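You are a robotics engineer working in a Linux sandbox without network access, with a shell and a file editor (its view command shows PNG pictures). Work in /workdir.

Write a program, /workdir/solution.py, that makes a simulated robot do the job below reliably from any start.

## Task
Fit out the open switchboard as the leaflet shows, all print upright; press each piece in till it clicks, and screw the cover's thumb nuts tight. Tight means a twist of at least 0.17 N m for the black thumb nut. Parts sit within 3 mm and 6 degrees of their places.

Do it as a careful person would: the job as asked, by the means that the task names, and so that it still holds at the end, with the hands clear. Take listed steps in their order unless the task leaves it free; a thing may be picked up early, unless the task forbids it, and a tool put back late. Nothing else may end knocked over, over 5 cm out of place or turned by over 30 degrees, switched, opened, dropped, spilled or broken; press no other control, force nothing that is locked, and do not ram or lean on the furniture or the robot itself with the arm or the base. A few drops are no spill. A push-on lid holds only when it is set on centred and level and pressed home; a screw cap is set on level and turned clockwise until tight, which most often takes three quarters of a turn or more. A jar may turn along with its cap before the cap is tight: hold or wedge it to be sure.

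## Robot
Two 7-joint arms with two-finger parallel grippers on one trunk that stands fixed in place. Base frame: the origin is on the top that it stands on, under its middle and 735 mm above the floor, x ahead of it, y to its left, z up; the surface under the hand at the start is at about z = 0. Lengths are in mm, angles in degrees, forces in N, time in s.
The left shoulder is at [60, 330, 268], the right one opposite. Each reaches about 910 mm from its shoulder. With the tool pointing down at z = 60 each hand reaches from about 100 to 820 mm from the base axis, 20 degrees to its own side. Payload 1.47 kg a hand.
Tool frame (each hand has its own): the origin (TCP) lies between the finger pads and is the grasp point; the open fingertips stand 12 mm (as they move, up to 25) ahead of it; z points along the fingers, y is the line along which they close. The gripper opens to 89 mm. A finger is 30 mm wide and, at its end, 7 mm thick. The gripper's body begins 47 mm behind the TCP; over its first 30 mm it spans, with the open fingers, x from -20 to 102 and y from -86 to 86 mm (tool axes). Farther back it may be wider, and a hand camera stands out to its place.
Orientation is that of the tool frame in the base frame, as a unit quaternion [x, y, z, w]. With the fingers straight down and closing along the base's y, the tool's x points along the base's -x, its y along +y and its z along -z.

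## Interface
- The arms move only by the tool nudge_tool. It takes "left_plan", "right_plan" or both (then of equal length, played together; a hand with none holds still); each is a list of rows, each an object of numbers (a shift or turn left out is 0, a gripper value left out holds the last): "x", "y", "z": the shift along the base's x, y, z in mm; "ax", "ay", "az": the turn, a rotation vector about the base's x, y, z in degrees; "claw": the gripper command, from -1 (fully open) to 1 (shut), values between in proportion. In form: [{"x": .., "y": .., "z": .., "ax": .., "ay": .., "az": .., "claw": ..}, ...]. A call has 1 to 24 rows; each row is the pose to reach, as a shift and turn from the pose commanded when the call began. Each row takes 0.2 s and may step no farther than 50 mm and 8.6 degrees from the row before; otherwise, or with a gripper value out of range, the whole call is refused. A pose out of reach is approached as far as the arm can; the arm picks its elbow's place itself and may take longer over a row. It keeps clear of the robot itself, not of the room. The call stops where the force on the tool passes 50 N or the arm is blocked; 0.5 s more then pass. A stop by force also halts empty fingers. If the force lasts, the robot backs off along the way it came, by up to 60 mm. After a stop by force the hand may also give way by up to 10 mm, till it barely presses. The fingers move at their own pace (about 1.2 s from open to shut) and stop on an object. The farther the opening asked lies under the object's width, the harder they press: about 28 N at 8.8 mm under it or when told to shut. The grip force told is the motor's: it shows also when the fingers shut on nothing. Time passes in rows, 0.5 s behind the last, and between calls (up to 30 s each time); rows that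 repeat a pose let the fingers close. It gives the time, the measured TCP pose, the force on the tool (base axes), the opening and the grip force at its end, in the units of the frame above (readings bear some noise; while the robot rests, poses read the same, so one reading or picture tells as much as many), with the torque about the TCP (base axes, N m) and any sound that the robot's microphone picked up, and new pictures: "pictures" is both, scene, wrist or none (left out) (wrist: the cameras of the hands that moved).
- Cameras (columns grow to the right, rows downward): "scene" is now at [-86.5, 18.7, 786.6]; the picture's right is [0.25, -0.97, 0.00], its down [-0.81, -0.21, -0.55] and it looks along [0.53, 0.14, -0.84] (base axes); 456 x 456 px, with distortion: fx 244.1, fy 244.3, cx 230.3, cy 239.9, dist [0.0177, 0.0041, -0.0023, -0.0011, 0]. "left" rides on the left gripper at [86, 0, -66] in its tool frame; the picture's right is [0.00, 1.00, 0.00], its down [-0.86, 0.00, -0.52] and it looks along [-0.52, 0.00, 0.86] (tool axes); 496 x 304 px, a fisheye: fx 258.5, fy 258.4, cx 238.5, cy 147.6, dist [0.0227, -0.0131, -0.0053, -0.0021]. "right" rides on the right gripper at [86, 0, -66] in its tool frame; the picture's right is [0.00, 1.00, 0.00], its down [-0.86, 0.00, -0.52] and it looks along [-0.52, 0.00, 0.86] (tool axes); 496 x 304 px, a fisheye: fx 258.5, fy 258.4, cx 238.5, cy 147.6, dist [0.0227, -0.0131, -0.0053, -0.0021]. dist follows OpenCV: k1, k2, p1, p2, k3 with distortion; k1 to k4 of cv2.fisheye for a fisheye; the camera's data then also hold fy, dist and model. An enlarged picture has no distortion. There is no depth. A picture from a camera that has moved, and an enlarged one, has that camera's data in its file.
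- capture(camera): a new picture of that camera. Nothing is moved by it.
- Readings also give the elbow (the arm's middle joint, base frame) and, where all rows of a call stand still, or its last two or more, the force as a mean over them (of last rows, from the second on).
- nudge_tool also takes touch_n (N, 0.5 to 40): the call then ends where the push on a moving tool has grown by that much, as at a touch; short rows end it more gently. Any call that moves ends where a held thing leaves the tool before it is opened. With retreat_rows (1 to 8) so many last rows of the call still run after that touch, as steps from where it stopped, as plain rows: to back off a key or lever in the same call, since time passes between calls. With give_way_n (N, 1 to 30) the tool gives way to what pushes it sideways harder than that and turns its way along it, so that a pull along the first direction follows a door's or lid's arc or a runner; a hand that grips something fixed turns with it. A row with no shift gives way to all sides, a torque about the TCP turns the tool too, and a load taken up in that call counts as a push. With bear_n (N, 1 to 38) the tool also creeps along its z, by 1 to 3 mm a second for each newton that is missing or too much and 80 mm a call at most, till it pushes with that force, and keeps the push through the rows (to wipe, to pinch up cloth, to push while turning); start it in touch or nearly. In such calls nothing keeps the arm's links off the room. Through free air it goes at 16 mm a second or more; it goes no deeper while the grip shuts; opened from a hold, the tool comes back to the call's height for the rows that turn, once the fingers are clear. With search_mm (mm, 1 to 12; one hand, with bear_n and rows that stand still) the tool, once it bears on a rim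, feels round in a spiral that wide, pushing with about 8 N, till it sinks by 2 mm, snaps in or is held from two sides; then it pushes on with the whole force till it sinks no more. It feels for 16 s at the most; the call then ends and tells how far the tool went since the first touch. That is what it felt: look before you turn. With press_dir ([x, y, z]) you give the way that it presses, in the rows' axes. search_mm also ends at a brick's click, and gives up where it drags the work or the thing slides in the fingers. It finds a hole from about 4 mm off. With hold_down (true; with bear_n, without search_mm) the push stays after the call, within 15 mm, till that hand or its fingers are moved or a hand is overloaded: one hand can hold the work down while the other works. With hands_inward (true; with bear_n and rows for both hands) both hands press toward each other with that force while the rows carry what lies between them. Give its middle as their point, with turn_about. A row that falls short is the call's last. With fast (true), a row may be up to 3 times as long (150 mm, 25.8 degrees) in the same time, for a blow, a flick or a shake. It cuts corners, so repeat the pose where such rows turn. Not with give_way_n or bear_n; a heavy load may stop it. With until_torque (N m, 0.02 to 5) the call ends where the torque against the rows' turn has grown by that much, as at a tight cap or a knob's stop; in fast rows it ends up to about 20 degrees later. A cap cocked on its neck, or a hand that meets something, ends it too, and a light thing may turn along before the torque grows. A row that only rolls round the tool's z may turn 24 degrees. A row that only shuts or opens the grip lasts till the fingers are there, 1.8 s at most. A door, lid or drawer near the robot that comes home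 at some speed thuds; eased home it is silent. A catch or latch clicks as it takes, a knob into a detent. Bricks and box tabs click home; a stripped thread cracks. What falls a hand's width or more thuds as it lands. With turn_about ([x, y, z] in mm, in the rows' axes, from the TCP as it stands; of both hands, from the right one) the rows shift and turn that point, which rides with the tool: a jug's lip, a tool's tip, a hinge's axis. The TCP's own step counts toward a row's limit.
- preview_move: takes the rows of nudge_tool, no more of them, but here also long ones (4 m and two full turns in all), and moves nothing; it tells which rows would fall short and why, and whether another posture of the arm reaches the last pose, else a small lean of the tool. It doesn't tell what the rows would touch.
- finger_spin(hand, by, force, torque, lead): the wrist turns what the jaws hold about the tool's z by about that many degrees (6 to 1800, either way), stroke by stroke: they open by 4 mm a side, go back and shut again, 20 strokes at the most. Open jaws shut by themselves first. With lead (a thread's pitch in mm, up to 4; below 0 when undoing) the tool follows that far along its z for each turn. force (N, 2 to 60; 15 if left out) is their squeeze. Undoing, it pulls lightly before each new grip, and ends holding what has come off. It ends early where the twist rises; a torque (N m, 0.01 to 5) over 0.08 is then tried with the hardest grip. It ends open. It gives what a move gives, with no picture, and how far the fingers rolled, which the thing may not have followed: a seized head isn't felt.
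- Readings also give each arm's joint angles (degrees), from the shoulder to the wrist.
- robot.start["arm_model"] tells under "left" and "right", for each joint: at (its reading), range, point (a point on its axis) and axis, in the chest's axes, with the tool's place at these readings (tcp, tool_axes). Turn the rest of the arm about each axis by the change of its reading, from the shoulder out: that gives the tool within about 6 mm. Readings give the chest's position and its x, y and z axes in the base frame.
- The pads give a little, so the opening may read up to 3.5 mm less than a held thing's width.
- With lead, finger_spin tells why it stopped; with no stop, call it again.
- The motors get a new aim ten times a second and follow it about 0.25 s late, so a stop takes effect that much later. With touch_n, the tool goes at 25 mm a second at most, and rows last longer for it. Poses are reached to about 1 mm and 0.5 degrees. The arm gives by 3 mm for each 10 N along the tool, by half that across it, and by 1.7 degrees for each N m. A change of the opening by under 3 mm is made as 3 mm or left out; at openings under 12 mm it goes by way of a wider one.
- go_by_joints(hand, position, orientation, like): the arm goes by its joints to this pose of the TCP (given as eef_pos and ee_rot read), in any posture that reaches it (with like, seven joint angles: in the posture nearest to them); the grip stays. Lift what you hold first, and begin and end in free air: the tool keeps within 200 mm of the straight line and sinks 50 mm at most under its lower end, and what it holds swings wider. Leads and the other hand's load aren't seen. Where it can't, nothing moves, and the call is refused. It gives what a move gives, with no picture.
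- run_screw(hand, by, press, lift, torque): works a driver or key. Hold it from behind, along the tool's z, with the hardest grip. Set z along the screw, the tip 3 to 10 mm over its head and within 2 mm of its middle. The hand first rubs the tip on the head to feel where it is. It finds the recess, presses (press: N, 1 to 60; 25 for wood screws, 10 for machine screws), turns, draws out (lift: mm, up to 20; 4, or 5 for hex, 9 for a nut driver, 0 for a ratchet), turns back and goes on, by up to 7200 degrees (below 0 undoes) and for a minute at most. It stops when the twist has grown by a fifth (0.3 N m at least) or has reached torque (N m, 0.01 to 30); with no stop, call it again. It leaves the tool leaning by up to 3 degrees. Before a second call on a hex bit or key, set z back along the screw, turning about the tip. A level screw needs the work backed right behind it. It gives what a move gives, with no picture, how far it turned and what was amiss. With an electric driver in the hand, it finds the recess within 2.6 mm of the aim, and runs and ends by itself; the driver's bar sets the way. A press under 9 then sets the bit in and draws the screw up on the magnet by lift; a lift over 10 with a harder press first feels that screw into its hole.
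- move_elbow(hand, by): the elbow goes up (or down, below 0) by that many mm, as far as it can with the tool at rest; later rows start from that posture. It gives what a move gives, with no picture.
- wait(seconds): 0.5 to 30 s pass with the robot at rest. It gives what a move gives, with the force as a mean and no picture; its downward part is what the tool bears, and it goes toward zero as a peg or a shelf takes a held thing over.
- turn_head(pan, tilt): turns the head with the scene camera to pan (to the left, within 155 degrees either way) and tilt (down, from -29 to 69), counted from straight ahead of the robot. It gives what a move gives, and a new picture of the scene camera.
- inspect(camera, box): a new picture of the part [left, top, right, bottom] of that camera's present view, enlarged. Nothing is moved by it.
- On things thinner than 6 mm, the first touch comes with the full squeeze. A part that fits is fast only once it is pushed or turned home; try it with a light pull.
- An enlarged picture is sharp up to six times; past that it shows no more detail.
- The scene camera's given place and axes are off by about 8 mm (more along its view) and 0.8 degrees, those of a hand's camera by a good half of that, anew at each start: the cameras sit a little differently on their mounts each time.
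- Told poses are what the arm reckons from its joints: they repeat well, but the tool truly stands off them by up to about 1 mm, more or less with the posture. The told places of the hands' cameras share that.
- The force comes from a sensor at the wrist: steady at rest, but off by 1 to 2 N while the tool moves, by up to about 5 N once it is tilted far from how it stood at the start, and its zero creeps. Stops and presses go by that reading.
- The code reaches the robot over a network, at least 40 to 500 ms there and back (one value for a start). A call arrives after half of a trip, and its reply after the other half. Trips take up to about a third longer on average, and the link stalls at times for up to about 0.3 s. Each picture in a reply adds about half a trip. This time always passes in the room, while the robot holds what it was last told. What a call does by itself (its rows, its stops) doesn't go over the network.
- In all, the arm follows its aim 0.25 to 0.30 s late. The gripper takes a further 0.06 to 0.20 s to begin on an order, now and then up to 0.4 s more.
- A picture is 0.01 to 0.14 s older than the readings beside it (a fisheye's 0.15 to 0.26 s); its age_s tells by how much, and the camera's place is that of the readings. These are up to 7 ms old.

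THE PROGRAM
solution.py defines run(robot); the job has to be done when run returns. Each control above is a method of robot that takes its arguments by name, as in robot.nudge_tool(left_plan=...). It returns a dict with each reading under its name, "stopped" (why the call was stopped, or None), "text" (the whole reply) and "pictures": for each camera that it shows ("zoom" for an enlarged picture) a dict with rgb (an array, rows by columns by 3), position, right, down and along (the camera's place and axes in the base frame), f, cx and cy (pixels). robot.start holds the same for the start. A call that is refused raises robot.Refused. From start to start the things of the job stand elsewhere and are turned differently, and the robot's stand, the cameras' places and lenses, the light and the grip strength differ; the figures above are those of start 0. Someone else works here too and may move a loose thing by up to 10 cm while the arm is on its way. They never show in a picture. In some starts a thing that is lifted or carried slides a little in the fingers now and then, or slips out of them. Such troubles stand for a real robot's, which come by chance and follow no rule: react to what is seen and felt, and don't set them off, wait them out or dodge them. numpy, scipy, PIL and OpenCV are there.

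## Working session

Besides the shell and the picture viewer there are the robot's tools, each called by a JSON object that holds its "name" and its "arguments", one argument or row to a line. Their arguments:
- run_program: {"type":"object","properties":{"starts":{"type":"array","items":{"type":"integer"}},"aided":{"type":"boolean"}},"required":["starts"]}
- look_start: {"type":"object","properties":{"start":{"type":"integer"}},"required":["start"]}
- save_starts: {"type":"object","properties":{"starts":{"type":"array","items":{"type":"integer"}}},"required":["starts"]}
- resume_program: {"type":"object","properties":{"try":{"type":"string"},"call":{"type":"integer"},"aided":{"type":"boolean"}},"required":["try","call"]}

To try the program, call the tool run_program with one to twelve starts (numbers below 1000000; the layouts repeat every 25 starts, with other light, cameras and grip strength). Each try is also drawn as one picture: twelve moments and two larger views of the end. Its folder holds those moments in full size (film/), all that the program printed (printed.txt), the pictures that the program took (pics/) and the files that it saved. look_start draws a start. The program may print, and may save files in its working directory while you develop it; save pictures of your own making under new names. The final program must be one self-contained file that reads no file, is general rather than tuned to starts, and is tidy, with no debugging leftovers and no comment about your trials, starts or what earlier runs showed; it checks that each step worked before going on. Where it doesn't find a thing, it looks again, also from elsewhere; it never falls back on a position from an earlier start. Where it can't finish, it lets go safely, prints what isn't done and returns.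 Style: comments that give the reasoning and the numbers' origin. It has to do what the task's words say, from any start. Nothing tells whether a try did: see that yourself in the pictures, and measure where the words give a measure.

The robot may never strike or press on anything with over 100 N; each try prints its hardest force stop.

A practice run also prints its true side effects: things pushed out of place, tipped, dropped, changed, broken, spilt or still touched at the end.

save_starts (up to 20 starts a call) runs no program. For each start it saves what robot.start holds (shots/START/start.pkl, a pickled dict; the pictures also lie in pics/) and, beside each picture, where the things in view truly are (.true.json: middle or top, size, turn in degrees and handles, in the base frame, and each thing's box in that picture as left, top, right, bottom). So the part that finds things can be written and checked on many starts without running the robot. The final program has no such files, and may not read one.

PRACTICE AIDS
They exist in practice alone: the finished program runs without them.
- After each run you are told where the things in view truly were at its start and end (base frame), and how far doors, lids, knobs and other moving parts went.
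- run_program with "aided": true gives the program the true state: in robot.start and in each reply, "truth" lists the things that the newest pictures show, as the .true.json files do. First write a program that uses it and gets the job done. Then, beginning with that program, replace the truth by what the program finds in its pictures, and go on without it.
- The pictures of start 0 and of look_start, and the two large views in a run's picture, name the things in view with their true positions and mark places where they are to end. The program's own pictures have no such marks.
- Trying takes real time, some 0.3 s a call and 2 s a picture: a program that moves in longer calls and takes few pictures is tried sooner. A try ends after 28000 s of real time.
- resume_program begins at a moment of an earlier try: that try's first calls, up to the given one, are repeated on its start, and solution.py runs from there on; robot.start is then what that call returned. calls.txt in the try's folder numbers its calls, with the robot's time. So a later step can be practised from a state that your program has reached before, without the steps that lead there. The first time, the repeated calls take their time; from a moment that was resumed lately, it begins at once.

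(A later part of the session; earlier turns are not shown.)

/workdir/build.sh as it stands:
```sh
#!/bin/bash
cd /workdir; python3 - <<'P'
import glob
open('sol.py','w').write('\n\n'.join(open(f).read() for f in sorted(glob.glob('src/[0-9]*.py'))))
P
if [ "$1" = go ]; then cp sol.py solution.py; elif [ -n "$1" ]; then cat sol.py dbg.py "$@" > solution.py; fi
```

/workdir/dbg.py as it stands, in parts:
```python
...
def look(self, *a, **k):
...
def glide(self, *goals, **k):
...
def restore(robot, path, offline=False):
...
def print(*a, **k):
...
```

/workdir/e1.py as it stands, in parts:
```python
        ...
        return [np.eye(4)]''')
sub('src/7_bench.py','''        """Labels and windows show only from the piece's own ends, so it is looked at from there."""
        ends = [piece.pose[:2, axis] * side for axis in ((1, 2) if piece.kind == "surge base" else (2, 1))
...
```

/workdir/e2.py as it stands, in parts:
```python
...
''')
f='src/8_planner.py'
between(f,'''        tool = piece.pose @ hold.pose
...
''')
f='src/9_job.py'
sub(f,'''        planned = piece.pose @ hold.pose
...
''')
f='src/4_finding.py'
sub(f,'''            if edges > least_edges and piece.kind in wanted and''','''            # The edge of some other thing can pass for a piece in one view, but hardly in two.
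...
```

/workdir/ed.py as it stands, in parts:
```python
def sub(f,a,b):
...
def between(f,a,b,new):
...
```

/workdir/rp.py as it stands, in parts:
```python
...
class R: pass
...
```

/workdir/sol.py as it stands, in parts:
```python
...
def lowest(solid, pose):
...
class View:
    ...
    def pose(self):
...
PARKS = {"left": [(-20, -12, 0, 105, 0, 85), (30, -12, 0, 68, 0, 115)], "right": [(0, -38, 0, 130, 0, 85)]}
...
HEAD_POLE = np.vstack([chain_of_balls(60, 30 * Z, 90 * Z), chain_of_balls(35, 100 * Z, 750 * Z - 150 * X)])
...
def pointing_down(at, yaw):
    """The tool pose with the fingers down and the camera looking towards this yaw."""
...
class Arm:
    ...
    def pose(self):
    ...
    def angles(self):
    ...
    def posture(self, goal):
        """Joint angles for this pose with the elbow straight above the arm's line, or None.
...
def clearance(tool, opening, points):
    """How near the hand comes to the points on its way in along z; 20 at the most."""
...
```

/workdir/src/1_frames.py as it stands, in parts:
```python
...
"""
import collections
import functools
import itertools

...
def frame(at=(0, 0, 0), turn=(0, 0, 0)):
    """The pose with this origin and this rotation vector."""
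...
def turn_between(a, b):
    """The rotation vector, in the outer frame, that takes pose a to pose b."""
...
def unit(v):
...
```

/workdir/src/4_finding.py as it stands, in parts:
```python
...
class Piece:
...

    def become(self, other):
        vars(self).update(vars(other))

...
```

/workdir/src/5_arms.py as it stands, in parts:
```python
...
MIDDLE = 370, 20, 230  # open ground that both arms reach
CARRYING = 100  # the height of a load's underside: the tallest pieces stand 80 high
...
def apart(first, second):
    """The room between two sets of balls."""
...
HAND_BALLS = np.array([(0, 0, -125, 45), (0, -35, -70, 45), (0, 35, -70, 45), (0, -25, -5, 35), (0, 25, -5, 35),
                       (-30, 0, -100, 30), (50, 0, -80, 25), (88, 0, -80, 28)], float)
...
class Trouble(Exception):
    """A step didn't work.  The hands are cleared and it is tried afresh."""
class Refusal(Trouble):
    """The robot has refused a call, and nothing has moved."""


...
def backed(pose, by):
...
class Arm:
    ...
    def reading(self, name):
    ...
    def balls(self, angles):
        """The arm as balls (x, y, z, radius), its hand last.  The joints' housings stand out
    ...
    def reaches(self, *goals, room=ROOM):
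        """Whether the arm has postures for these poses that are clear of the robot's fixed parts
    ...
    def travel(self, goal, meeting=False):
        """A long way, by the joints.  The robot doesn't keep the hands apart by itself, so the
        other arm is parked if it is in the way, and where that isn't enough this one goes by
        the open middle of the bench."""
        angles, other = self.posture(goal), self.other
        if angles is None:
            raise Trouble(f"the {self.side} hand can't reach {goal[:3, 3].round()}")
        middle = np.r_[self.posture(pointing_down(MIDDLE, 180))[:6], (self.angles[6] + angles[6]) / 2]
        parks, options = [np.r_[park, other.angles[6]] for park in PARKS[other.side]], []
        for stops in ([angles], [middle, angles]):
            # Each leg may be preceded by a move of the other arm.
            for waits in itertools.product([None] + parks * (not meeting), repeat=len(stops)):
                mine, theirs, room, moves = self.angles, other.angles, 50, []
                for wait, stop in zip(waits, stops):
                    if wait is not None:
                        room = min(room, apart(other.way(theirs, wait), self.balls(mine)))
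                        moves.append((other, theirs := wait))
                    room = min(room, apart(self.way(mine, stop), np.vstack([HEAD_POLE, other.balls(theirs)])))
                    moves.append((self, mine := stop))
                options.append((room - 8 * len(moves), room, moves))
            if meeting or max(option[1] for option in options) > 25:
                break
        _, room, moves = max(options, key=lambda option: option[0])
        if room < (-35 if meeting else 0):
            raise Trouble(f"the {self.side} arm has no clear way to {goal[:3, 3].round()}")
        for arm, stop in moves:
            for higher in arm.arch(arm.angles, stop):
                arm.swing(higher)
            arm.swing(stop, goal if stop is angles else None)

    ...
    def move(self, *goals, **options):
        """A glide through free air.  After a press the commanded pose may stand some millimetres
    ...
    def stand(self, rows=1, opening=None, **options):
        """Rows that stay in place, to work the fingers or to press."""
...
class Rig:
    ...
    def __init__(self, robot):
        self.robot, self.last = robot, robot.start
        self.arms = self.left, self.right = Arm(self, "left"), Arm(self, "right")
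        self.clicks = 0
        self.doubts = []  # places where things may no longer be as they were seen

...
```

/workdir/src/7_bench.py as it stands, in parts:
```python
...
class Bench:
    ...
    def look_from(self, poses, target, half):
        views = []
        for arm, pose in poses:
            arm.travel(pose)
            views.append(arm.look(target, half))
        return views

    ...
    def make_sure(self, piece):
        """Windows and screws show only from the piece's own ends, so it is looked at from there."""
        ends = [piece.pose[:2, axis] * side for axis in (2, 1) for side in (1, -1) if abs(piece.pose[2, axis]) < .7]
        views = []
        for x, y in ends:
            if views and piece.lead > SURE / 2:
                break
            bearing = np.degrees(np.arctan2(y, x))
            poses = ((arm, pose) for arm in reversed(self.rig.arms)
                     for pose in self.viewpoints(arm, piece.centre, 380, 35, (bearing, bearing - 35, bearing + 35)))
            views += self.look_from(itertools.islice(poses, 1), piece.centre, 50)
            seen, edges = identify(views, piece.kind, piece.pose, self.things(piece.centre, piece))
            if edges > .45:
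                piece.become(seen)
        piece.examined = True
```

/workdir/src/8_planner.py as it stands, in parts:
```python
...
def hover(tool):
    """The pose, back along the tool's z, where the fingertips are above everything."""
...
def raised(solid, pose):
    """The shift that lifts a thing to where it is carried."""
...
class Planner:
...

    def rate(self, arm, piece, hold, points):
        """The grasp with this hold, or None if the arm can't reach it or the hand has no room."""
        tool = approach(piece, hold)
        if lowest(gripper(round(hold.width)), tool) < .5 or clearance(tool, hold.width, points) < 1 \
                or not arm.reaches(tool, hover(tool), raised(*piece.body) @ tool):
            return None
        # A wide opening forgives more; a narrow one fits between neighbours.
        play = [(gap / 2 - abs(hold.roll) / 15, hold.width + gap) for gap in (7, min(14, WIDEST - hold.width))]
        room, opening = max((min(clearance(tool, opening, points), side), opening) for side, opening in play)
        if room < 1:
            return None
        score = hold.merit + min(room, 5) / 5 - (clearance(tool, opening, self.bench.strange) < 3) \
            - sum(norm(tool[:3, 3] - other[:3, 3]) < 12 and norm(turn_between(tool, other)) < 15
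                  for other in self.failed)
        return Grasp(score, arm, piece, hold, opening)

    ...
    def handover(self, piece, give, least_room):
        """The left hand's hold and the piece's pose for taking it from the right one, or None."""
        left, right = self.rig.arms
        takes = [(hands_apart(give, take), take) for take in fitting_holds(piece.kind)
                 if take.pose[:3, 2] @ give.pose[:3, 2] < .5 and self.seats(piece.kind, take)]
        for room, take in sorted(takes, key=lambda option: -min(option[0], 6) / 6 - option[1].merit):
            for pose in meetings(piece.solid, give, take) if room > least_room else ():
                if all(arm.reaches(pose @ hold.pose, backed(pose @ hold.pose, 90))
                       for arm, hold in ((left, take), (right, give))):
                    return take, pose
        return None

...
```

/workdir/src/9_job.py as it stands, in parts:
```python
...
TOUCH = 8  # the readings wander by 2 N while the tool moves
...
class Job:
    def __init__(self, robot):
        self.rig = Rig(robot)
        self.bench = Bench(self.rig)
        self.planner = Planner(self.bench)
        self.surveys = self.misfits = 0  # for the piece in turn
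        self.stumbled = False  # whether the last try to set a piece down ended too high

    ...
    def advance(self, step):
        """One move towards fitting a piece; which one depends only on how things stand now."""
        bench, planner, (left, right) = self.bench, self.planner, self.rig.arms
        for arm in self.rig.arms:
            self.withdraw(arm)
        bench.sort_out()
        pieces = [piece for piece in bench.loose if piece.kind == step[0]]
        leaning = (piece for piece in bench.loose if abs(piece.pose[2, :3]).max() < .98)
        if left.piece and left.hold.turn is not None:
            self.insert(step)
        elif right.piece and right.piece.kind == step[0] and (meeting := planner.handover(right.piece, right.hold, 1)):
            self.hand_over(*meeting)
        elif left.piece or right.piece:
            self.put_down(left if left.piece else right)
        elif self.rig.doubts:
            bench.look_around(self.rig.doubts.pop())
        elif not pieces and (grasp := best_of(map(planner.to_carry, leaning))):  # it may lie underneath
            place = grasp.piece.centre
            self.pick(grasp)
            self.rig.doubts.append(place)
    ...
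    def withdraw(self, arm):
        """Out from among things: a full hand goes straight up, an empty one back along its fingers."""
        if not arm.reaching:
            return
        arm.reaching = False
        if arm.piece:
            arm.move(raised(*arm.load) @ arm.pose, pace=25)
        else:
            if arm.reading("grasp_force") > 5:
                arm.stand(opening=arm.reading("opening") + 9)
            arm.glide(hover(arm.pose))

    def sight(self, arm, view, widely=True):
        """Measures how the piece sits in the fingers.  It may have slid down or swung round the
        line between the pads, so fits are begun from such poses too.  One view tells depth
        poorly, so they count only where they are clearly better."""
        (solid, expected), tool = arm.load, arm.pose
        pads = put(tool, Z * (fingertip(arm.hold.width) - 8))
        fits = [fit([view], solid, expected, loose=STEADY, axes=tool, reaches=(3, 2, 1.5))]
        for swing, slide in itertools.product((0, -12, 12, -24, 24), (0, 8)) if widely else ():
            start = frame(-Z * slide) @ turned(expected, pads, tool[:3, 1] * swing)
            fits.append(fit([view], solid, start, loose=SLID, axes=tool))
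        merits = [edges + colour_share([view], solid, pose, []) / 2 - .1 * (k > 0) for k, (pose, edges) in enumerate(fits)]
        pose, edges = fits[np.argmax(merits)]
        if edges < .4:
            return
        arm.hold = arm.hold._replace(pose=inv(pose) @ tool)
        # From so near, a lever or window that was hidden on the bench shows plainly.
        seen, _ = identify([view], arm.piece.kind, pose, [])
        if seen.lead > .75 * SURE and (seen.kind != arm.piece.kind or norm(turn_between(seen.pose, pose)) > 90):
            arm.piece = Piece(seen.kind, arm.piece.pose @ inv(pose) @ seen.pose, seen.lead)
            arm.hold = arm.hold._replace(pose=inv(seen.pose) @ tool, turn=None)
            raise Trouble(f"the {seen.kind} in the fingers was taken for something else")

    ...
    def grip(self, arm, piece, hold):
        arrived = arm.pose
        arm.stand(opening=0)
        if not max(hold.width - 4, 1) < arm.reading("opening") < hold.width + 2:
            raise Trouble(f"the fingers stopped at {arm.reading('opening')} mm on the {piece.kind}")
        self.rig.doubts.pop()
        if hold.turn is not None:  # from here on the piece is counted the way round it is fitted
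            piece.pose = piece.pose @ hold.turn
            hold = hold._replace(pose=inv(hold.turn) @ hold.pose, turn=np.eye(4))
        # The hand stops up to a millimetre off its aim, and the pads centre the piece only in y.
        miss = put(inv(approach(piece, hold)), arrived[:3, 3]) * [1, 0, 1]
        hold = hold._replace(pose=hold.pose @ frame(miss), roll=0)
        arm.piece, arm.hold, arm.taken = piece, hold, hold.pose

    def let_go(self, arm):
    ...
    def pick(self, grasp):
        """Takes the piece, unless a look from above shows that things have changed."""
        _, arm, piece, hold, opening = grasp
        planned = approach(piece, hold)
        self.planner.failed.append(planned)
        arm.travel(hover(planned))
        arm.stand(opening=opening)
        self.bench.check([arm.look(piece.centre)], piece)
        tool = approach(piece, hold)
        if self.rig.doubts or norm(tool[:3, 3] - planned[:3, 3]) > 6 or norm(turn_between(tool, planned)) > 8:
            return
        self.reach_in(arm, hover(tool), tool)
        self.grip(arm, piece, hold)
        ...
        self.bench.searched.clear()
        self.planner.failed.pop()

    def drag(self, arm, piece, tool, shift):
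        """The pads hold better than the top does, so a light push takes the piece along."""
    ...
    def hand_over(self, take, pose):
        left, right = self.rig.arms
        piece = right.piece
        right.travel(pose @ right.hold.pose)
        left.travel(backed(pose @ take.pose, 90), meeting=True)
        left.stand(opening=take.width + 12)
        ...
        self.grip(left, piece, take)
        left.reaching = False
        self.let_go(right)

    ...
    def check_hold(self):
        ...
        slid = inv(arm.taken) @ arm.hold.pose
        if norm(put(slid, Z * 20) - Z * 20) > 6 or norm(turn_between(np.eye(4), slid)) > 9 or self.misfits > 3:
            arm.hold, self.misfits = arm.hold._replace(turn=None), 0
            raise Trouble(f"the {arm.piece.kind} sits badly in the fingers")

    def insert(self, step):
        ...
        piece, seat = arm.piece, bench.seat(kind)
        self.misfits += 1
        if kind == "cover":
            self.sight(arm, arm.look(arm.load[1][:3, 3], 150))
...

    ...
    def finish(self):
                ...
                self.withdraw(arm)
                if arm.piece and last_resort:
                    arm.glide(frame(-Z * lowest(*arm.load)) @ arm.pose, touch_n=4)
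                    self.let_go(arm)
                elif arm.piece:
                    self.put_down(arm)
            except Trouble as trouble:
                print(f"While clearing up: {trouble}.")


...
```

```bash
cd /workdir && python3 - <<'P'
from ed import *
f='src/9_job.py'
sub(f,'''        self.surveys = self.misfits = 0  # for the piece in turn
''','''        self.surveys = 0  # for the piece in turn
        self.tries = 0  # since the fingers last closed on a piece
''')
sub(f,'''            self.surveys = self.misfits = 0
''','''            self.surveys = 0
''')
sub(f,'''        if left.piece and left.hold.turn is not None:
            self.insert(step)
        elif right.piece and right.piece.kind == step[0] and (meeting := planner.handover(right.piece, right.hold, 1)):
''','''        self.tries += 1
        if self.tries <= 3 and left.piece and left.hold.turn is not None:
            self.insert(step)
        elif self.tries <= 3 and right.piece and right.piece.kind == step[0] \\
                and (meeting := planner.handover(right.piece, right.hold, 1)):
''')
between(f,'''        if arm.piece:
            arm.move(raised(*arm.load) @ arm.pose, pace=25)''','''    def sight(''','''        if not arm.piece and arm.reading("grasp_force") > 5:
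            arm.stand(opening=arm.reading("opening") + 9)
        top = raised(*arm.load) @ arm.pose if arm.piece else hover(arm.pose)
        arm.glide(top, pace=25 if arm.piece else 40)
        if (top - arm.pose)[2, 3] > 5 or min(map(arm.room_for_hand, self.rig.columns)) < 20:
            # The robot holds a hand back from its shoulders, so the way goes on towards open ground.
            arm.glide(frame(unit((MIDDLE - top[:3, 3]) * [1, 1, 0]) * 25) @ top, touch_n=TOUCH)
        if arm.piece and lowest(*arm.load) < CARRYING - 15:
            arm.reaching = True
            raise Trouble(f"the {arm.piece.kind} can't be lifted")

''')
sub(f,'''        arm.piece, arm.hold, arm.taken = piece, hold, hold.pose
''','''        arm.piece, arm.hold, arm.taken, self.tries = piece, hold, hold.pose, 0
''')
sub(f,'''        piece = right.piece
        right.travel(''','''        piece = right.piece
        self.planner.failed.append(pose @ take.pose)
        right.travel(''')
sub(f,'''        left.reaching = False
        self.let_go(right)''','''        self.planner.failed.pop()
        left.reaching = False
        self.let_go(right)''')
sub(f,''' > 9 or self.misfits > 3:
            arm.hold, self.misfits = arm.hold._replace(turn=None), 0
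''',''' > 9:
            arm.hold = arm.hold._replace(turn=None)
''')
sub(f,'''        self.misfits += 1
''','')
sub(f,'''                self.withdraw(arm)
                if arm.piece and last_resort:
                    arm.glide(frame(-Z * lowest(*arm.load)) @ arm.pose, touch_n=4)
                    self.let_go(arm)
                elif arm.piece:
''','''                if arm.piece and last_resort:
                    arm.glide(frame(-Z * lowest(*arm.load)) @ arm.pose, touch_n=4)
                    self.let_go(arm)
                self.withdraw(arm)
                if arm.piece:
''')
f='src/5_arms.py'
sub(f,'''    """The robot has refused a call, and nothing has moved."""''','''    """A move can't be made, and has not been begun."""''')
sub(f,'''            raise Trouble(f"the {self.side} hand can't reach''','''            raise Refusal(f"the {self.side} hand can't reach''')
sub(f,'''            raise Trouble(f"the {self.side} arm has no clear way''','''            raise Refusal(f"the {self.side} arm has no clear way''')
sub(f,'''        self.clicks = 0
''','''        self.clicks = 0
''')
f='src/7_bench.py'
sub(f,'''            arm.travel(pose)
            views.append(arm.look(target, half))
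''','''            with contextlib.suppress(Refusal):  # the other views will do
                arm.travel(pose)
                views.append(arm.look(target, half))
''')
sub(f,'''        views = []
        for x, y in ends:''','''        views, piece.examined = [], True
        for x, y in ends:''')
sub(f,'''                piece.become(seen)
        piece.examined = True
''','''                piece.become(seen, examined=True)
''')
sub('src/4_finding.py','''    def become(self, other):
        vars(self).update(vars(other))''','''    def become(self, other, examined=False):
        vars(self).update(vars(other), examined=examined)''')
sub('src/1_frames.py','import collections\n','import collections\nimport contextlib\n')
f='src/8_planner.py'
sub(f,'''        if room < 1:
            return None
        score = hold.merit + min(room, 5) / 5 - (clearance(tool, opening, self.bench.strange) < 3) \\
            - sum(norm(tool[:3, 3] - other[:3, 3]) < 12 and norm(turn_between(tool, other)) < 15
                  for other in self.failed)
''','''        if room < 1 or self.failures(tool) > 2:
            return None
        score = hold.merit + min(room, 5) / 5 - (clearance(tool, opening, self.bench.strange) < 3) - self.failures(tool)
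''')
sub(f,'''    def rate(self, arm''','''    def failures(self, tool):
        return sum(norm((tool - other)[:3, 3]) < 12 and norm(turn_between(tool, other)) < 15 for other in self.failed)

    def rate(self, arm''')
sub(f,'''                if all(arm.reaches(pose @ hold.pose, backed(pose @ hold.pose, 90))
                       for arm, hold in ((left, take), (right, give))):''','''                if not self.failures(pose @ take.pose) and all(
                        arm.reaches(pose @ hold.pose, backed(pose @ hold.pose, 90))
                        for arm, hold in ((left, take), (right, give))):''')
f='src/9_job.py'
sub(f,'''        if (top - arm.pose)[2, 3] > 5 or min(map(arm.room_for_hand, self.rig.columns)) < 20:
''','''        hand = arm.balls(arm.angles)[-len(HAND_BALLS):]
        if (top - arm.pose)[2, 3] > 5 or apart(hand, np.vstack([arm.column, arm.other.column])) < 20:
''')
P
grep -n "misfits" src/*.py dbg.py; ./build.sh x1.py; python3 -c "import solution"; sed -n '/def withdraw/,/def sight/p' src/9_job.py
```

```text
    def withdraw(self, arm):
        """Out from among things: a full hand goes straight up, an empty one back along its fingers."""
        if not arm.reaching:
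            return
        arm.reaching = False
        if not arm.piece and arm.reading("grasp_force") > 5:
            arm.stand(opening=arm.reading("opening") + 9)
        top = raised(*arm.load) @ arm.pose if arm.piece else hover(arm.pose)
        arm.glide(top, pace=25 if arm.piece else 40)
        hand = arm.balls(arm.angles)[-len(HAND_BALLS):]
        if (top - arm.pose)[2, 3] > 5 or apart(hand, np.vstack([arm.column, arm.other.column])) < 20:
            # The robot holds a hand back from its shoulders, so the way goes on towards open ground.
            arm.glide(frame(unit((MIDDLE - top[:3, 3]) * [1, 1, 0]) * 25) @ top, touch_n=TOUCH)
        if arm.piece and lowest(*arm.load) < CARRYING - 15:
            arm.reaching = True
            raise Trouble(f"the {arm.piece.kind} can't be lifted")

    def sight(self, arm, view, widely=True):
```

```bash
cd /workdir && ./build.sh x5.py && python3 -c "import solution"
```

```text
(no output)
```

{"name": "run_program", "arguments": {
  "starts": [24,19,16,17]
}}

```text
start 24: the program ran to its end; ended at 474 s after 244 calls; force stops 0; side effects: none; picture: runs/030_start24/film.png
truly, at the start (base frame, mm): grey front cover middle [772.0, 568.0, 11.0], turned 138.0 degrees; cable entry plate middle [847.0, 350.0, 17.0], turned 62.0 degrees; red main switch middle [150.0, 227.0, 18.0], turned -26.0 degrees; black leakage switch middle [357.0, 31.0, 18.0], turned 49.0 degrees; surge protector base middle [223.0, 193.0, 28.0], turned 44.0 degrees; orange surge cartridge middle [606.0, 230.0, 7.0], turned -150.0 degrees; orange surge cartridge middle [295.0, -4.0, 7.0], turned -81.0 degrees; green circuit breaker middle [456.0, 50.0, 38.0], turned 35.0 degrees; green circuit breaker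 middle [287.0, 221.0, 38.0], turned 47.0 degrees; blue circuit breaker middle [501.0, 83.0, 38.0], turned 30.0 degrees; yellow circuit breaker middle [380.0, 142.0, 38.0], turned 44.0 degrees; blue circuit breaker middle [425.0, 163.0, 38.0], turned 58.0 degrees; yellow circuit breaker middle [328.0, 239.0, 38.0], turned 35.0 degrees; blue neutral bar middle [386.0, -68.0, 5.0], turned 32.0 degrees; green earth bar middle [571.0, 148.0, 5.0], turned -97.0 degrees; white blanking piece middle [197.0, 50.0, 9.0], turned -136.0 degrees
truly, at the end (base frame, mm): grey front cover middle [772.0, 568.0, 11.0], turned 138.0 degrees; cable entry plate middle [444.0, 432.0, 35.0], turned -135.0 degrees; red main switch middle [123.0, 206.0, 38.0], turned -158.0 degrees; black leakage switch middle [357.0, 31.0, 18.0], turned 57.0 degrees; surge protector base middle [226.0, 191.0, 28.0], turned 46.0 degrees; orange surge cartridge middle [606.0, 230.0, 7.0], turned -150.0 degrees; orange surge cartridge middle [295.0, -4.0, 7.0], turned -81.0 degrees; green circuit breaker middle [456.0, 50.0, 38.0], turned 35.0 degrees; green circuit breaker middle [287.0, 221.0, 38.0], turned 47.0 degrees; blue circuit breaker middle [501.0, 83.0, 38.0], turned 30.0 degrees; yellow circuit breaker middle [381.0, 143.0, 38.0], turned 44.0 degrees; blue circuit breaker middle [425.0, 163.0, 38.0], turned 58.0 degrees; yellow circuit breaker middle [328.0, 239.0, 38.0], turned 35.0 degrees; blue neutral bar middle [404.0, 353.0, 37.0], turned 45.0 degrees; green earth bar middle [524.0, 473.0, 37.0], turned 45.0 degrees; white blanking piece middle [197.0, 50.0, 9.0], turned -136.0 degrees
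fitted 3 troubles 8 drops 3 real 695

start 19: the program ran to its end; ended at 2702 s after 954 calls; force stops 1, the hardest at 50 N; side effects: none; picture: runs/030_start19/film.png
truly, at the start (base frame, mm): grey front cover middle [712.0, 622.0, 11.0], turned 135.0 degrees; cable entry plate middle [778.0, 305.0, 5.0], turned -105.0 degrees; red main switch middle [377.0, 53.0, 18.0], turned 174.0 degrees; black leakage switch middle [145.0, 236.0, 18.0], turned 123.0 degrees; surge protector base middle [271.0, 95.0, 18.0], turned 141.0 degrees; orange surge cartridge middle [293.0, -16.0, 7.0], turned 23.0 degrees; orange surge cartridge middle [210.0, 146.0, 7.0], turned 109.0 degrees; green circuit breaker middle [457.0, 48.0, 38.0], turned 45.0 degrees; green circuit breaker middle [305.0, 218.0, 38.0], turned 43.0 degrees; blue circuit breaker middle [498.0, 68.0, 38.0], turned 39.0 degrees; yellow circuit breaker middle [380.0, 125.0, 38.0], turned 45.0 degrees; blue circuit breaker middle [411.0, 175.0, 38.0], turned 65.0 degrees; yellow circuit breaker middle [328.0, 271.0, 38.0], turned 53.0 degrees; blue neutral bar middle [599.0, 194.0, 5.0], turned -37.0 degrees; green earth bar middle [531.0, 114.0, 5.0], turned -76.0 degrees; black thumb nut middle [823.0, 388.0, 9.0], turned 20.0 degrees
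truly, at the end (base frame, mm): grey front cover middle [509.0, 367.0, 64.0], turned 45.0 degrees; cable entry plate middle [444.0, 432.0, 35.0], turned 45.0 degrees; red main switch middle [432.0, 291.0, 45.0], turned 45.0 degrees; black leakage switch middle [458.0, 316.0, 45.0], turned 45.0 degrees; surge protector base middle [483.0, 342.0, 35.0], turned 45.0 degrees; orange surge cartridge middle [489.0, 348.0, 56.0], turned 45.0 degrees; orange surge cartridge middle [477.0, 336.0, 56.0], turned -135.0 degrees; green circuit breaker middle [503.0, 361.0, 45.0], turned 45.0 degrees; green circuit breaker middle [515.0, 374.0, 45.0], turned 45.0 degrees; blue circuit breaker middle [528.0, 387.0, 45.0], turned 45.0 degrees; yellow circuit breaker middle [541.0, 400.0, 45.0], turned 45.0 degrees; blue circuit breaker middle [554.0, 413.0, 45.0], turned 45.0 degrees; yellow circuit breaker middle [567.0, 426.0, 45.0], turned 45.0 degrees; blue neutral bar middle [404.0, 353.0, 37.0], turned -135.0 degrees; green earth bar middle [524.0, 473.0, 37.0], turned 45.0 degrees; black thumb nut middle [580.0, 503.0, 65.0], turned 41.0 degrees
fitted 19 troubles 15 drops 11 real 4140

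start 16: the program ran to its end; ended at 1503 s after 641 calls; force stops 0; side effects: none; picture: runs/030_start16/film.png
truly, at the start (base frame, mm): grey front cover middle [696.0, 630.0, 11.0], turned 140.0 degrees; cable entry plate middle [683.0, 340.0, 17.0], turned -128.0 degrees; red main switch middle [92.0, 212.0, 18.0], turned 54.0 degrees; black leakage switch middle [384.0, -24.0, 18.0], turned 133.0 degrees; surge protector base middle [235.0, 269.0, 18.0], turned -176.0 degrees; orange surge cartridge middle [160.0, 159.0, 7.0], turned -126.0 degrees; orange surge cartridge middle [253.0, 110.0, 7.0], turned 61.0 degrees; green circuit breaker middle [344.0, 83.0, 38.0], turned 62.0 degrees; green circuit breaker middle [289.0, 189.0, 38.0], turned 46.0 degrees; blue circuit breaker middle [458.0, 48.0, 38.0], turned 27.0 degrees; yellow circuit breaker middle [390.0, 125.0, 38.0], turned 49.0 degrees; blue circuit breaker middle [435.0, 165.0, 38.0], turned 17.0 degrees; yellow circuit breaker middle [337.0, 224.0, 38.0], turned 42.0 degrees; blue neutral bar middle [635.0, 251.0, 5.0], turned -54.0 degrees; green earth bar middle [584.0, 175.0, 5.0], turned 83.0 degrees; black thumb nut middle [708.0, 419.0, 9.0], turned -24.0 degrees
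truly, at the end (base frame, mm): grey front cover middle [696.0, 630.0, 11.0], turned 140.0 degrees; cable entry plate middle [444.0, 432.0, 35.0], turned -135.0 degrees; red main switch middle [432.0, 291.0, 45.0], turned 45.0 degrees; black leakage switch middle [458.0, 316.0, 45.0], turned 45.0 degrees; surge protector base middle [483.0, 342.0, 35.0], turned -135.0 degrees; orange surge cartridge middle [489.0, 348.0, 56.0], turned 44.0 degrees; orange surge cartridge middle [477.0, 336.0, 56.0], turned -135.0 degrees; green circuit breaker middle [503.0, 361.0, 45.0], turned 45.0 degrees; green circuit breaker middle [515.0, 374.0, 45.0], turned 45.0 degrees; blue circuit breaker middle [528.0, 387.0, 45.0], turned 45.0 degrees; yellow circuit breaker middle [541.0, 400.0, 45.0], turned 45.0 degrees; blue circuit breaker middle [554.0, 413.0, 45.0], turned 45.0 degrees; yellow circuit breaker middle [540.0, 313.0, 38.0], turned -45.0 degrees; blue neutral bar middle [404.0, 353.0, 37.0], turned 45.0 degrees; green earth bar middle [524.0, 473.0, 37.0], turned 45.0 degrees; black thumb nut middle [708.0, 419.0, 9.0], turned -24.0 degrees
fitted 13 troubles 5 drops 5 real 2271

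start 17: the program ran to its end; ended at 2053 s after 768 calls; force stops 0; side effects: none; picture: runs/030_start17/film.png
truly, at the start (base frame, mm): grey front cover middle [755.0, 577.0, 11.0], turned 127.0 degrees; cable entry plate middle [577.0, 137.0, 17.0], turned 134.0 degrees; red main switch middle [275.0, 144.0, 38.0], turned 15.0 degrees; black leakage switch middle [409.0, -17.0, 18.0], turned -14.0 degrees; surge protector base middle [161.0, 81.0, 18.0], turned 137.0 degrees; orange surge cartridge middle [323.0, 36.0, 7.0], turned -26.0 degrees; orange surge cartridge middle [75.0, 212.0, 7.0], turned 147.0 degrees; green circuit breaker middle [471.0, 52.0, 38.0], turned 49.0 degrees; green circuit breaker middle [232.0, 263.0, 38.0], turned 25.0 degrees; blue circuit breaker middle [500.0, 99.0, 38.0], turned 69.0 degrees; yellow circuit breaker middle [369.0, 94.0, 38.0], turned 51.0 degrees; blue circuit breaker middle [419.0, 159.0, 38.0], turned 35.0 degrees; yellow circuit breaker middle [305.0, 283.0, 38.0], turned 47.0 degrees; blue neutral bar middle [658.0, 278.0, 5.0], turned -130.0 degrees; green earth bar middle [330.0, -103.0, 5.0], turned 145.0 degrees; black thumb nut middle [619.0, 301.0, 9.0], turned -48.0 degrees
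truly, at the end (base frame, mm): grey front cover middle [510.0, 368.0, 64.0], turned 45.0 degrees; cable entry plate middle [444.0, 432.0, 35.0], turned 45.0 degrees; red main switch middle [432.0, 290.0, 45.0], turned 45.0 degrees; black leakage switch middle [458.0, 316.0, 45.0], turned 45.0 degrees; surge protector base middle [483.0, 342.0, 35.0], turned -135.0 degrees; orange surge cartridge middle [478.0, 336.0, 57.0], turned -135.0 degrees; orange surge cartridge middle [489.0, 348.0, 56.0], turned 44.0 degrees; green circuit breaker middle [503.0, 361.0, 45.0], turned 45.0 degrees; green circuit breaker middle [516.0, 374.0, 45.0], turned 45.0 degrees; blue circuit breaker middle [528.0, 387.0, 45.0], turned 45.0 degrees; yellow circuit breaker middle [541.0, 400.0, 45.0], turned 45.0 degrees; blue circuit breaker middle [554.0, 413.0, 45.0], turned 44.0 degrees; yellow circuit breaker middle [567.0, 426.0, 45.0], turned 45.0 degrees; blue neutral bar middle [404.0, 353.0, 37.0], turned 45.0 degrees; green earth bar middle [524.0, 473.0, 37.0], turned 45.0 degrees; black thumb nut middle [581.0, 503.0, 65.0], turned -148.0 degrees
fitted 19 troubles 8 drops 8 real 3107
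```

```bash
cd /workdir; for s in 24 16; do echo == $s; grep -E "TROUBLE|LOOKAR|FALLEN|DRAG|PUTDOWN|\] sure|SURVEY|DROP" runs/030_start$s/log.txt | cut -c1-230; done
```

```text
== 24
[0] SURVEY
[43] sure blue bar 0.14
[60] DROP blue bar [371.9 128.7 134.8] in box frame [-264.7  -70.8  134.8]
[61] TROUBLE At the blue bar: the blue bar has left the fingers.
[62] LOOKAROUND [372.  128.5 134.8]
[75] sure blue bar 0.15
[103] sure green bar 0.23
[111] TROUBLE At the green bar: the green bar has left the fingers.
[113] LOOKAROUND [520.2 191.8 121.2]
[127] sure green bar 0.22
[133] TROUBLE At the green bar: the fingers stopped at 18.0 mm on the green bar.
[134] LOOKAROUND [550.8 165.2  21.9]
[148] sure green bar 0.22
[155] PUTDOWN
[195] PUTDOWN
[203] LOOKAROUND [325.5 -95.7  17.1]
[231] sure main switch 0.71
[241] DROP main switch [182.1 193.8 129.7] in box frame [-352.5  109.6  129.7]
[242] TROUBLE At the main switch: the main switch has left the fingers.
[243] LOOKAROUND [182.  193.3 129.7]
[243] SURVEY
[243] TROUBLE At the main switch: the left arm has no clear way to [684. 520. 336.].
[243] SURVEY
[243] TROUBLE At the main switch: the left arm has no clear way to [671. 540. 341.].
[243] SURVEY
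[243] TROUBLE At the main switch: the left arm has no clear way to [671. 499. 337.].
[243] SURVEY
[243] TROUBLE At the main switch: the left arm has no clear way to [684. 520. 336.].
== 16
[0] SURVEY
[43] sure blue bar 0.24
[50] PUTDOWN
[63] DROP blue bar [295.3  76.3 140.5] in box frame [-358.2  -56.3  140.5]
[64] TROUBLE At the blue bar: the blue bar has left the fingers.
[65] LOOKAROUND [295.4  76.4 140.6]
[79] sure blue bar 0.26
[82] LOOKAROUND [159.8 161.7   6.9]
[100] PUTDOWN
[136] sure green bar 0.13
[242] DROP surge base [251.9 233.4 145.8] in box frame [-278.    85.6  145.8]
[243] TROUBLE At the surge base: the surge base has left the fingers.
[244] LOOKAROUND [251.5 233.7 146.1]
[273] sure cartridge 0.23
[292] DROP cartridge [451.8 245.7 144.5] in box frame [-127.8  -46.9  144.5]
[293] TROUBLE At the cartridge: the cartridge has left the fingers.
[294] LOOKAROUND [451.5 245.5 144.3]
[304] FALLEN cartridge [('0.75', array([472.8, 242.4,  29.2]), array([-3.4,  0. ,  9.4]))] 29s
[307] sure cartridge 0.32
[339] PUTDOWN
[433] PUTDOWN
[445] DROP blue breaker [500.1 207.9 152.5] in box frame [-120.3 -107.7  152.5]
[446] TROUBLE At the blue breaker: the blue breaker has left the fingers.
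[447] LOOKAROUND [500.  207.4 152.5]
[457] FALLEN blue breaker [('0.73', array([539.6, 142.5,  33.8]), array([-0. ,  2.9, -9.6])), ('0.41', array([405.2, 374.6,  55.2]), array([6.3, 7.8, 0.1])), ('0.41', array([730.7, 212.1,  39.1]), array([ 4. ,  0.8, -9.1]))] 34s
[460] sure blue breaker 0.16
[492] DROP yellow breaker [545.8 376.7 160. ] in box frame [ 31.3 -20.4 160. ]
[493] TROUBLE At the yellow breaker: the yellow breaker has left the fingers.
[494] LOOKAROUND [544.7 376.4 159.8]
[504] FALLEN yellow breaker [('0.50', array([352.8, 492.4,  34. ]), array([-5.6,  0.7, -8.2])), ('0.31', array([538.5, 310.1,  41. ]), array([ 6.5,  6.9, -3.2])), ('0.27', array([434.3, 269.9,  77.6]), array([-7.4,  6.7,  0.4]))] 
[504] SURVEY
[531] FALLEN yellow breaker [('0.44', array([760.3, 604.6,  34.3]), array([-3.1,  0.1, -9.5])), ('0.38', array([540.6, 310.7,  40.4]), array([ 6.6,  6.3, -4.1])), ('0.37', array([705.6, 649.5,  44.4]), array([-3.5,  0.7, -9.3]))] 
[531] SURVEY
[559] FALLEN yellow breaker [('0.56', array([540.4, 314.1,  36.9]), array([ 6. ,  6.5, -4.6])), ('0.48', array([808.9, 292.5,  45.3]), array([-4.4, -0.2, -9. ])), ('0.47', array([724.1, 638.6,  42.1]), array([-3.9, -0.3, -9.2]))] 
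[559] LOOKAROUND [540.4 314.1  36.9]
[570] FALLEN yellow breaker [('0.35', array([602.7, 493.7,  47.8]), array([ 6.4,  0.2, -7.7])), ('0.34', array([540.5, 310.8,  36.8]), array([ 6.7,  6.7, -3.3])), ('0.30', array([728.3, 495.6,  20.1]), array([ 9.8, -1.5,  1. ]))] 
[570] LOOKAROUND [808.9 292.5  45.3]
[578] FALLEN yellow breaker [('0.32', array([836.8, 520.5,  48.4]), array([ 5. ,  8.6, -0.1])), ('0.15', array([650.3, 424.5,  32.7]), array([-8.5, -2.8,  4.6]))] 12s
[578] LOOKAROUND [724.1 638.6  42.1]
[586] FALLEN yellow breaker [('0.42', array([613.4, 486.8,  59.2]), array([ 5.3, -1.1, -8.4]))] 18s
[586] SURVEY
[613] FALLEN yellow breaker [('0.37', array([745.1, 610.9,  51.1]), array([-4.7, -0.8, -8.8])), ('0.36', array([673.7, 703.9,  37.3]), array([-5.4,  1.1, -8.3])), ('0.33', array([424.2, 609.9,  38.4]), array([ 1.7,  2.9, -9.4]))] 
[613] SURVEY
[641] FALLEN yellow breaker [('0.43', array([698.1, 658.3,  43.9]), array([ 4.1,  0.5, -9.1])), ('0.40', array([757.8, 607.3,  49.3]), array([ 4.5,  0. , -8.9])), ('0.34', array([422.3, 613.9,  34.2]), array([ 1.4,  2.8, -9.5]))] 
```

```bash
cd /workdir && for s in 19 17; do echo == $s $(grep -c snap runs/030_start$s/log.txt); grep -E "TROUBLE|LOOKAR|FALLEN|DRAG|SURVEY|DROP|force" runs/030_start$s/log.txt | grep -v finger | cut -c1-200; done
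```

```text
== 19 15
[0] SURVEY
[60] DROP blue bar [408.1 308.  127.1] in box frame [-113.7   27.5  127.1]
[62] LOOKAROUND [408.  307.9 127.1]
[75] DRAG blue bar [415.8 329.3   9.5] [20.1 19.5 -0. ]
[82] LOOKAROUND [416.5 327.2   9.5]
[97]   t284 nudge_ l {'open': 0.0} [440.4 350.8  40.4] [-60.6  34.8  40.4] F [0.2, -0.1, 0.3] o 0.0 g 22.6 stopped in row 1 (left hand): the force on the tool passed its limit at 50 N (the readings ar
[99] LOOKAROUND [438.2 344.9  30.1]
[112] LOOKAROUND [437.9 345.3   9.5]
[124] DRAG blue bar [421.3 325.3   9.5] [40.4 38.8  0. ]
[131] LOOKAROUND [421.7 323.2   9.5]
[218] TROUBLE At the entry plate: the left hand stopped short: stopped in row 4 (left hand): the force on the tool changed by as much as was asked; the commanded pose now lies on the row's line, as fa
[219] LOOKAROUND [769.7 308.   28.1]
[231] TROUBLE At the entry plate: the left hand stopped short: stopped in row 4 (left hand): the force on the tool changed by as much as was asked; the commanded pose now lies on the row's line, as fa
[232] LOOKAROUND [770.6 308.2  28. ]
[244] TROUBLE At the entry plate: the left hand stopped short: stopped in row 4 (left hand): the force on the tool changed by as much as was asked; the commanded pose now lies on the row's line, as fa
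[245] LOOKAROUND [770.2 308.3  27.7]
[300] DROP main switch [320.4 108.7 167.9] in box frame [-316.7  -51.5  167.9]
[302] LOOKAROUND [320.5 108.5 167.8]
[378] DROP surge base [342.6  93.  148.6] in box frame [-312.   -78.3  148.6]
[380] LOOKAROUND [342.4  93.1 148.8]
[436] DROP cartridge [421.  164.4 146.2] in box frame [-206.1  -83.2  146.2]
[438] LOOKAROUND [420.9 164.3 146.1]
[448] FALLEN cartridge [('0.86', array([519.6, 116.4,  18.3]), array([  0., -10.,  -0.]))] 37s
[448] LOOKAROUND [519.6 116.4  18.3]
[458] FALLEN cartridge [('0.78', array([519.5, 116.6,  18.8]), array([ 0. , 10. ,  0.1]))] 48s
[524] DROP green breaker [455.8 306.9 159.7] in box frame [-80.8  -7.1 159.7]
[526] LOOKAROUND [455.8 307.1 159.3]
[536] FALLEN green breaker [('0.33', array([498. , 291.3,  60.5]), array([-4.5, -0.1, -8.9])), ('0.26', array([400.4, 524.5,  37. ]), array([-4.6,  1. , -8.8])), ('0.23', array([303.9, 370.6,  92.1]),
[552] SURVEY
[595] DROP green breaker [505.9 317.1 151.9] in box frame [-38.1 -35.3 151.9]
[597] LOOKAROUND [506.1 317.1 151.8]
[607] FALLEN green breaker [('0.65', array([542.7, 316.7,  40.4]), array([-0.,  0., 10.])), ('0.29', array([492.3, 307.5,  84.6]), array([-9.7,  0.1, -2.4])), ('0.28', array([451.2, 378. ,  50.8]), ar
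[631] DROP blue breaker [530.3 195.9 148.8] in box frame [-106.6 -138.3  148.8]
[633] LOOKAROUND [530.4 195.8 149.4]
[677] DROP yellow breaker [452.5 323.  168.7] in box frame [-71.7   6.6 168.7]
[679] LOOKAROUND [452.1 323.2 169.2]
[689] FALLEN yellow breaker [('0.77', array([451.3, 407.9,  39.6]), array([ 5.7,  0.7, -8.2])), ('0.34', array([500.5, 309.9,  60.6]), array([-1.9,  1.2, -9.7]))] 34s
[755] DROP yellow breaker [397.7  65.8 119.7] in box frame [-292.3 -136.5  119.7]
[757] LOOKAROUND [397.5  66.1 119.7]
[871] DROP blank [337.4  66.4 134.6] in box frame [-334.5  -93.5  134.6]
[873] LOOKAROUND [337.8  66.2 134.7]
[916] DROP blank [499.8 144.8 127.7] in box frame [-164.3 -152.8  127.7]
[918] LOOKAROUND [500.1 145.2 127.6]
== 17 15
[0] SURVEY
[52] DROP blue bar [499.2  44.5 123.5] in box frame [-235.2 -222.3  123.5]
[54] LOOKAROUND [499.2  44.5 123.4]
[142] DROP entry plate [451.5 428.4 129.5] in box frame [  2.1  83.2 129.5]
[144] LOOKAROUND [452.  427.9 129.5]
[154] FALLEN entry plate [('0.74', array([469.1, 373. ,  14.8]), array([-2. , -9.8, -0.3]))] 58s
[216] DROP leakage switch [381.4  24.5 136.6] in box frame [-332.7 -153.3  136.6]
[218] LOOKAROUND [381.4  24.6 136.8]
[264] DROP surge base [251.3 123.3 163.5] in box frame [-355.2    8.5  163.5]
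[266] LOOKAROUND [251.3 123.2 163.2]
[323] DROP cartridge [405.  141.2 155. ] in box frame [-233.6  -87.3  155. ]
[325] LOOKAROUND [404.9 141.2 154.8]
[335] FALLEN cartridge [('0.81', array([365.7, 107.5,  15.2]), array([-9.1, -0. , -4.2]))] 37s
[335] FALLEN blue breaker [('0.69', array([438.3, 172.5,  35.6]), array([-5.8,  0. ,  8.2])), ('0.37', array([369.1, 346.8,  40.2]), array([6.1, 7.8, 1.6]))] 30s
[392] DROP cartridge [142.8 206.  124.4] in box frame [-373.6  143.6  124.4]
[394] LOOKAROUND [143.5 206.2 124.3]
[503] DROP yellow breaker [315.7  77.4 134.2] in box frame [-342.   -69.5  134.2]
[505] LOOKAROUND [315.6  77.6 134.2]
[591] DROP yellow breaker [509.3 227.6 152. ] in box frame [-98.7 -99.8 152. ]
[593] LOOKAROUND [510.3 228.8 151.7]
[603] FALLEN yellow breaker [('0.78', array([467.1, 110.4,  35.1]), array([-0. , -7.8, -6.2])), ('0.51', array([356.3, 433.5,  44.5]), array([ 7.4,  6.7, -0.6])), ('0.42', array([506.5, 423.8,  92.8])
[603] LOOKAROUND [467.1 110.4  35.1]
[613] FALLEN yellow breaker [('0.73', array([467.1, 109.8,  35.1]), array([-0. , -7.8, -6.2])), ('0.31', array([451.1, 264.8,  83. ]), array([ 0.2,  2.4, -9.7])), ('0.27', array([553.4, 299.6,  30.8])
```

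```bash
cd /workdir && ./sh.sh runs/030_start24 229 243 200 | head -24; cat > t38.py <<'P'
from rp import *
d='runs/030_start24'
for n in (243,):
    job=restore(R(),f'{d}/s{n:04d}.pkl',True); l,r=job.rig.arms
    print(n,l.angles,r.angles,r.pose[:3,3],r.pose[:3,0],r.pose[:3,2])
    def near(A,B):
        D=cdist(A[:,:3],B[:,:3])-A[:,3:]-B[:,3]; i,j=np.unravel_index(D.argmin(),D.shape); return D.min().round(1),A[i],B[j]
    print('now',near(r.balls(r.angles),l.balls(l.angles)))
    park=np.r_[PARKS['right'][0],r.angles[6]]
    for q in np.linspace(r.angles,park,8): print(near(r.balls(q),l.balls(l.angles)), near(r.balls(q),HEAD_POLE)[0])
    mid=np.r_[r.posture(pointing_down(MIDDLE,180))[:6],r.angles[6]]
    print('mid')
    for q in np.linspace(r.angles,mid,8): print(near(r.balls(q),l.balls(l.angles)), near(r.balls(q),HEAD_POLE)[0])
P
python3 t38.py
```

```text
[229] fit is_home box 0.69 shift [ 0.7 -0.8 1. ] turn [-0. -0. -0.1]
[229] fit is_home entry plate 0.83 shift [-0.1 0.8 -0.6] turn [-0.1 -0.2 0. ]
[230] t452 go_by_ r [250. 159.7 282.5] [-328.8 37.4 282.5] F [0.1, 0.1, 0.1] o 72.8 g 0.1 
[231] sure main switch 0.71
[231] PICK main switch right [150.3 226.7 17.8] score 1.51 merit 0.61 w 80.0 o 89.0 z [ -0. -0. -10.]
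[232] t453 go_by_ r [371.4 18.8 229.8] [-342.9 -148. 229.8] F [0.1, -0.2, 0.5] o 72.8 g 0.0 
[233] t456 go_by_ l [358.4 157.8 590.3] [-253.6 -40.7 590.3] F [0.3, 0.0, 0.0] o 19.6 g 0.0 
[234] t457 go_by_ r [143.7 231. 134.3] [-353.3 163. 134.3] F [0.2, -0.1, 0.1] o 72.8 g 0.1 
[235] t459 r {'open': 89.0} [144.2 230.8 134.2] [-353.1 162.6 134.2] F [0.2, -0.1, 0.1] o 88.8 g 0.1 
[236] check main switch 0.78 col 0.95 [-3.8 1.7 0. ] [-0. -0. 0.1]
[237] t464 r T8 [139. 233.2 37.4] [-355.1 167.9 37.4] F [0.2, -0.1, 0.3] o 88.8 g 0.1 
[237] miss [-0.8 0.5 0.2] [ 0. -0.3 0.1]
[238] t466 r {'open': 0.0} [139.4 233.2 37.7] [-354.8 167.6 37.7] F [0.4, 0.6, 1.7] o 80.0 g 27.6 
[239] t467 r [139.2 233.1 72.6] [-355. 167.7 72.6] F [0.1, -0.1, -1.7] o 80.0 g 27.2 
[240] t470 r T8 [158. 216.1 137.3] [-353.8 142.4 137.3] F [0.1, -0.3, -1.6] o 80.0 g 27.6 
[240] miss [ 0.2 -0.1 -0.3] [0. 0. 0.]
[240] HANDOVER
[240] go_by_joints REFUSED it found no way there; nothing moved
[241] t472 go_by_ r [175.2 202.5 148.2] [-351.3 120.6 148.2] F [0.1, 0.4, -1.9] o 80.0 g 27.4 
[241] DROP main switch [182.1 193.8 129.7] in box frame [-352.5 109.6 129.7]
[242] t473 r {'open': 89.0} [175. 202. 148.1] [-351.8 120.4 148.1] F [0.3, -0.1, 0.3] o 88.8 g 0.1 
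[242] TROUBLE At the main switch: the main switch has left the fingers.
[243] t474 r [180.9 226.5 212.6] [-330.3 133.5 212.6] F [0.0, -0.1, -0.3] o 88.8 g 0.2 
[243] LOOKAROUND [182. 193.3 129.7]
243 [  29.1  -11.9    0.7   67.7    0.1  115.1 -149.7] [ 77.1  42.3   0.6  57.    0.4 101.6  89.6] [180.9 226.5 212.6] [ 1.  -0.2 -0. ] [-0.1 -0.3 -0.9]
now (np.float64(34.5), array([160.2, 267.7, 306.9,  30. ]), array([ 59.9, 330.3, 268.1,  60. ]))
(np.float64(34.5), array([160.2, 267.7, 306.9,  30. ]), array([ 59.9, 330.3, 268.1,  60. ])) 124.6
(np.float64(-0.1), array([342.4, 142.3, 519.6,  45. ]), array([357.9, 133.6, 597.5,  35. ])) 181.8
(np.float64(-36.3), array([363.9, 111. , 560.6,  45. ]), array([357.9, 133.6, 597.5,  35. ])) 203.4
(np.float64(44.1), array([431.1,  33.4, 595.2,  45. ]), array([357.9, 133.6, 597.5,  35. ])) 194.5
(np.float64(140.9), array([444.3, -77.1, 618.9,  45. ]), array([348.9, 128.7, 662.5,  45. ])) 188.2
(np.float64(229.2), array([ 429.1, -178.7,  630.7,   45. ]), array([348.9, 128.7, 662.5,  45. ])) 185.0
(np.float64(306.5), array([ 392. , -264.3,  630.6,   45. ]), array([348.9, 128.7, 662.5,  45. ])) 184.7
(np.float64(370.3), array([ 340.9, -329.6,  619. ,   45. ]), array([348.9, 128.7, 662.5,  45. ])) 187.6
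mid
(np.float64(34.5), array([160.2, 267.7, 306.9,  30. ]), array([ 59.9, 330.3, 268.1,  60. ])) 124.6
(np.float64(53.9), array([289.8, 193. , 478.6,  45. ]), array([357.7, 183.4, 593.6,  35. ])) 150.7
(np.float64(39.0), array([318.4, 153.6, 485.3,  45. ]), array([357.7, 183.4, 593.6,  35. ])) 173.7
(np.float64(31.9), array([341.6, 110.1, 489.3,  45. ]), array([357.9, 133.6, 597.5,  35. ])) 196.3
(np.float64(20.7), array([335.4, 165.8, 497. ,  45. ]), array([357.7, 183.4, 593.6,  35. ])) 208.9
(np.float64(19.5), array([353.4, 118.4, 499.3,  45. ]), array([357.9, 133.6, 597.5,  35. ])) 204.9
(np.float64(38.2), array([365. ,  69.4, 498.5,  45. ]), array([357.9, 133.6, 597.5,  35. ])) 201.2
(np.float64(73.8), array([369.9,  19.9, 494.6,  45. ]), array([357.9, 133.6, 597.5,  35. ])) 197.7
```

```bash
cd /workdir && ls runs/030_start16/v049* runs/030_start16/v050[0-4]* runs/030_start16/v056*; python3 pv.py runs/030_start16 v/a.png 3 1 496 498 500 502 504 562 2>&1 | tail -3
```

```text
runs/030_start16/v0496.pkl
runs/030_start16/v0498.pkl
runs/030_start16/v0500.pkl
runs/030_start16/v0502.pkl
runs/030_start16/v0504.pkl
runs/030_start16/v0561.pkl
runs/030_start16/v0563.pkl
runs/030_start16/v0566.pkl
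runs/030_start16/v0568.pkl
    r=pickle.load(open(f'{d}/v{int(n):04d}.pkl','rb'));c=Camera();c.error=r['error'];c.white=r['white'];c.calibrated=True
                  ~~~~^^^^^^^^^^^^^^^^^^^^^^^^^^^^^^^
FileNotFoundError: [Errno 2] No such file or directory: 'runs/030_start16/v0562.pkl'
```

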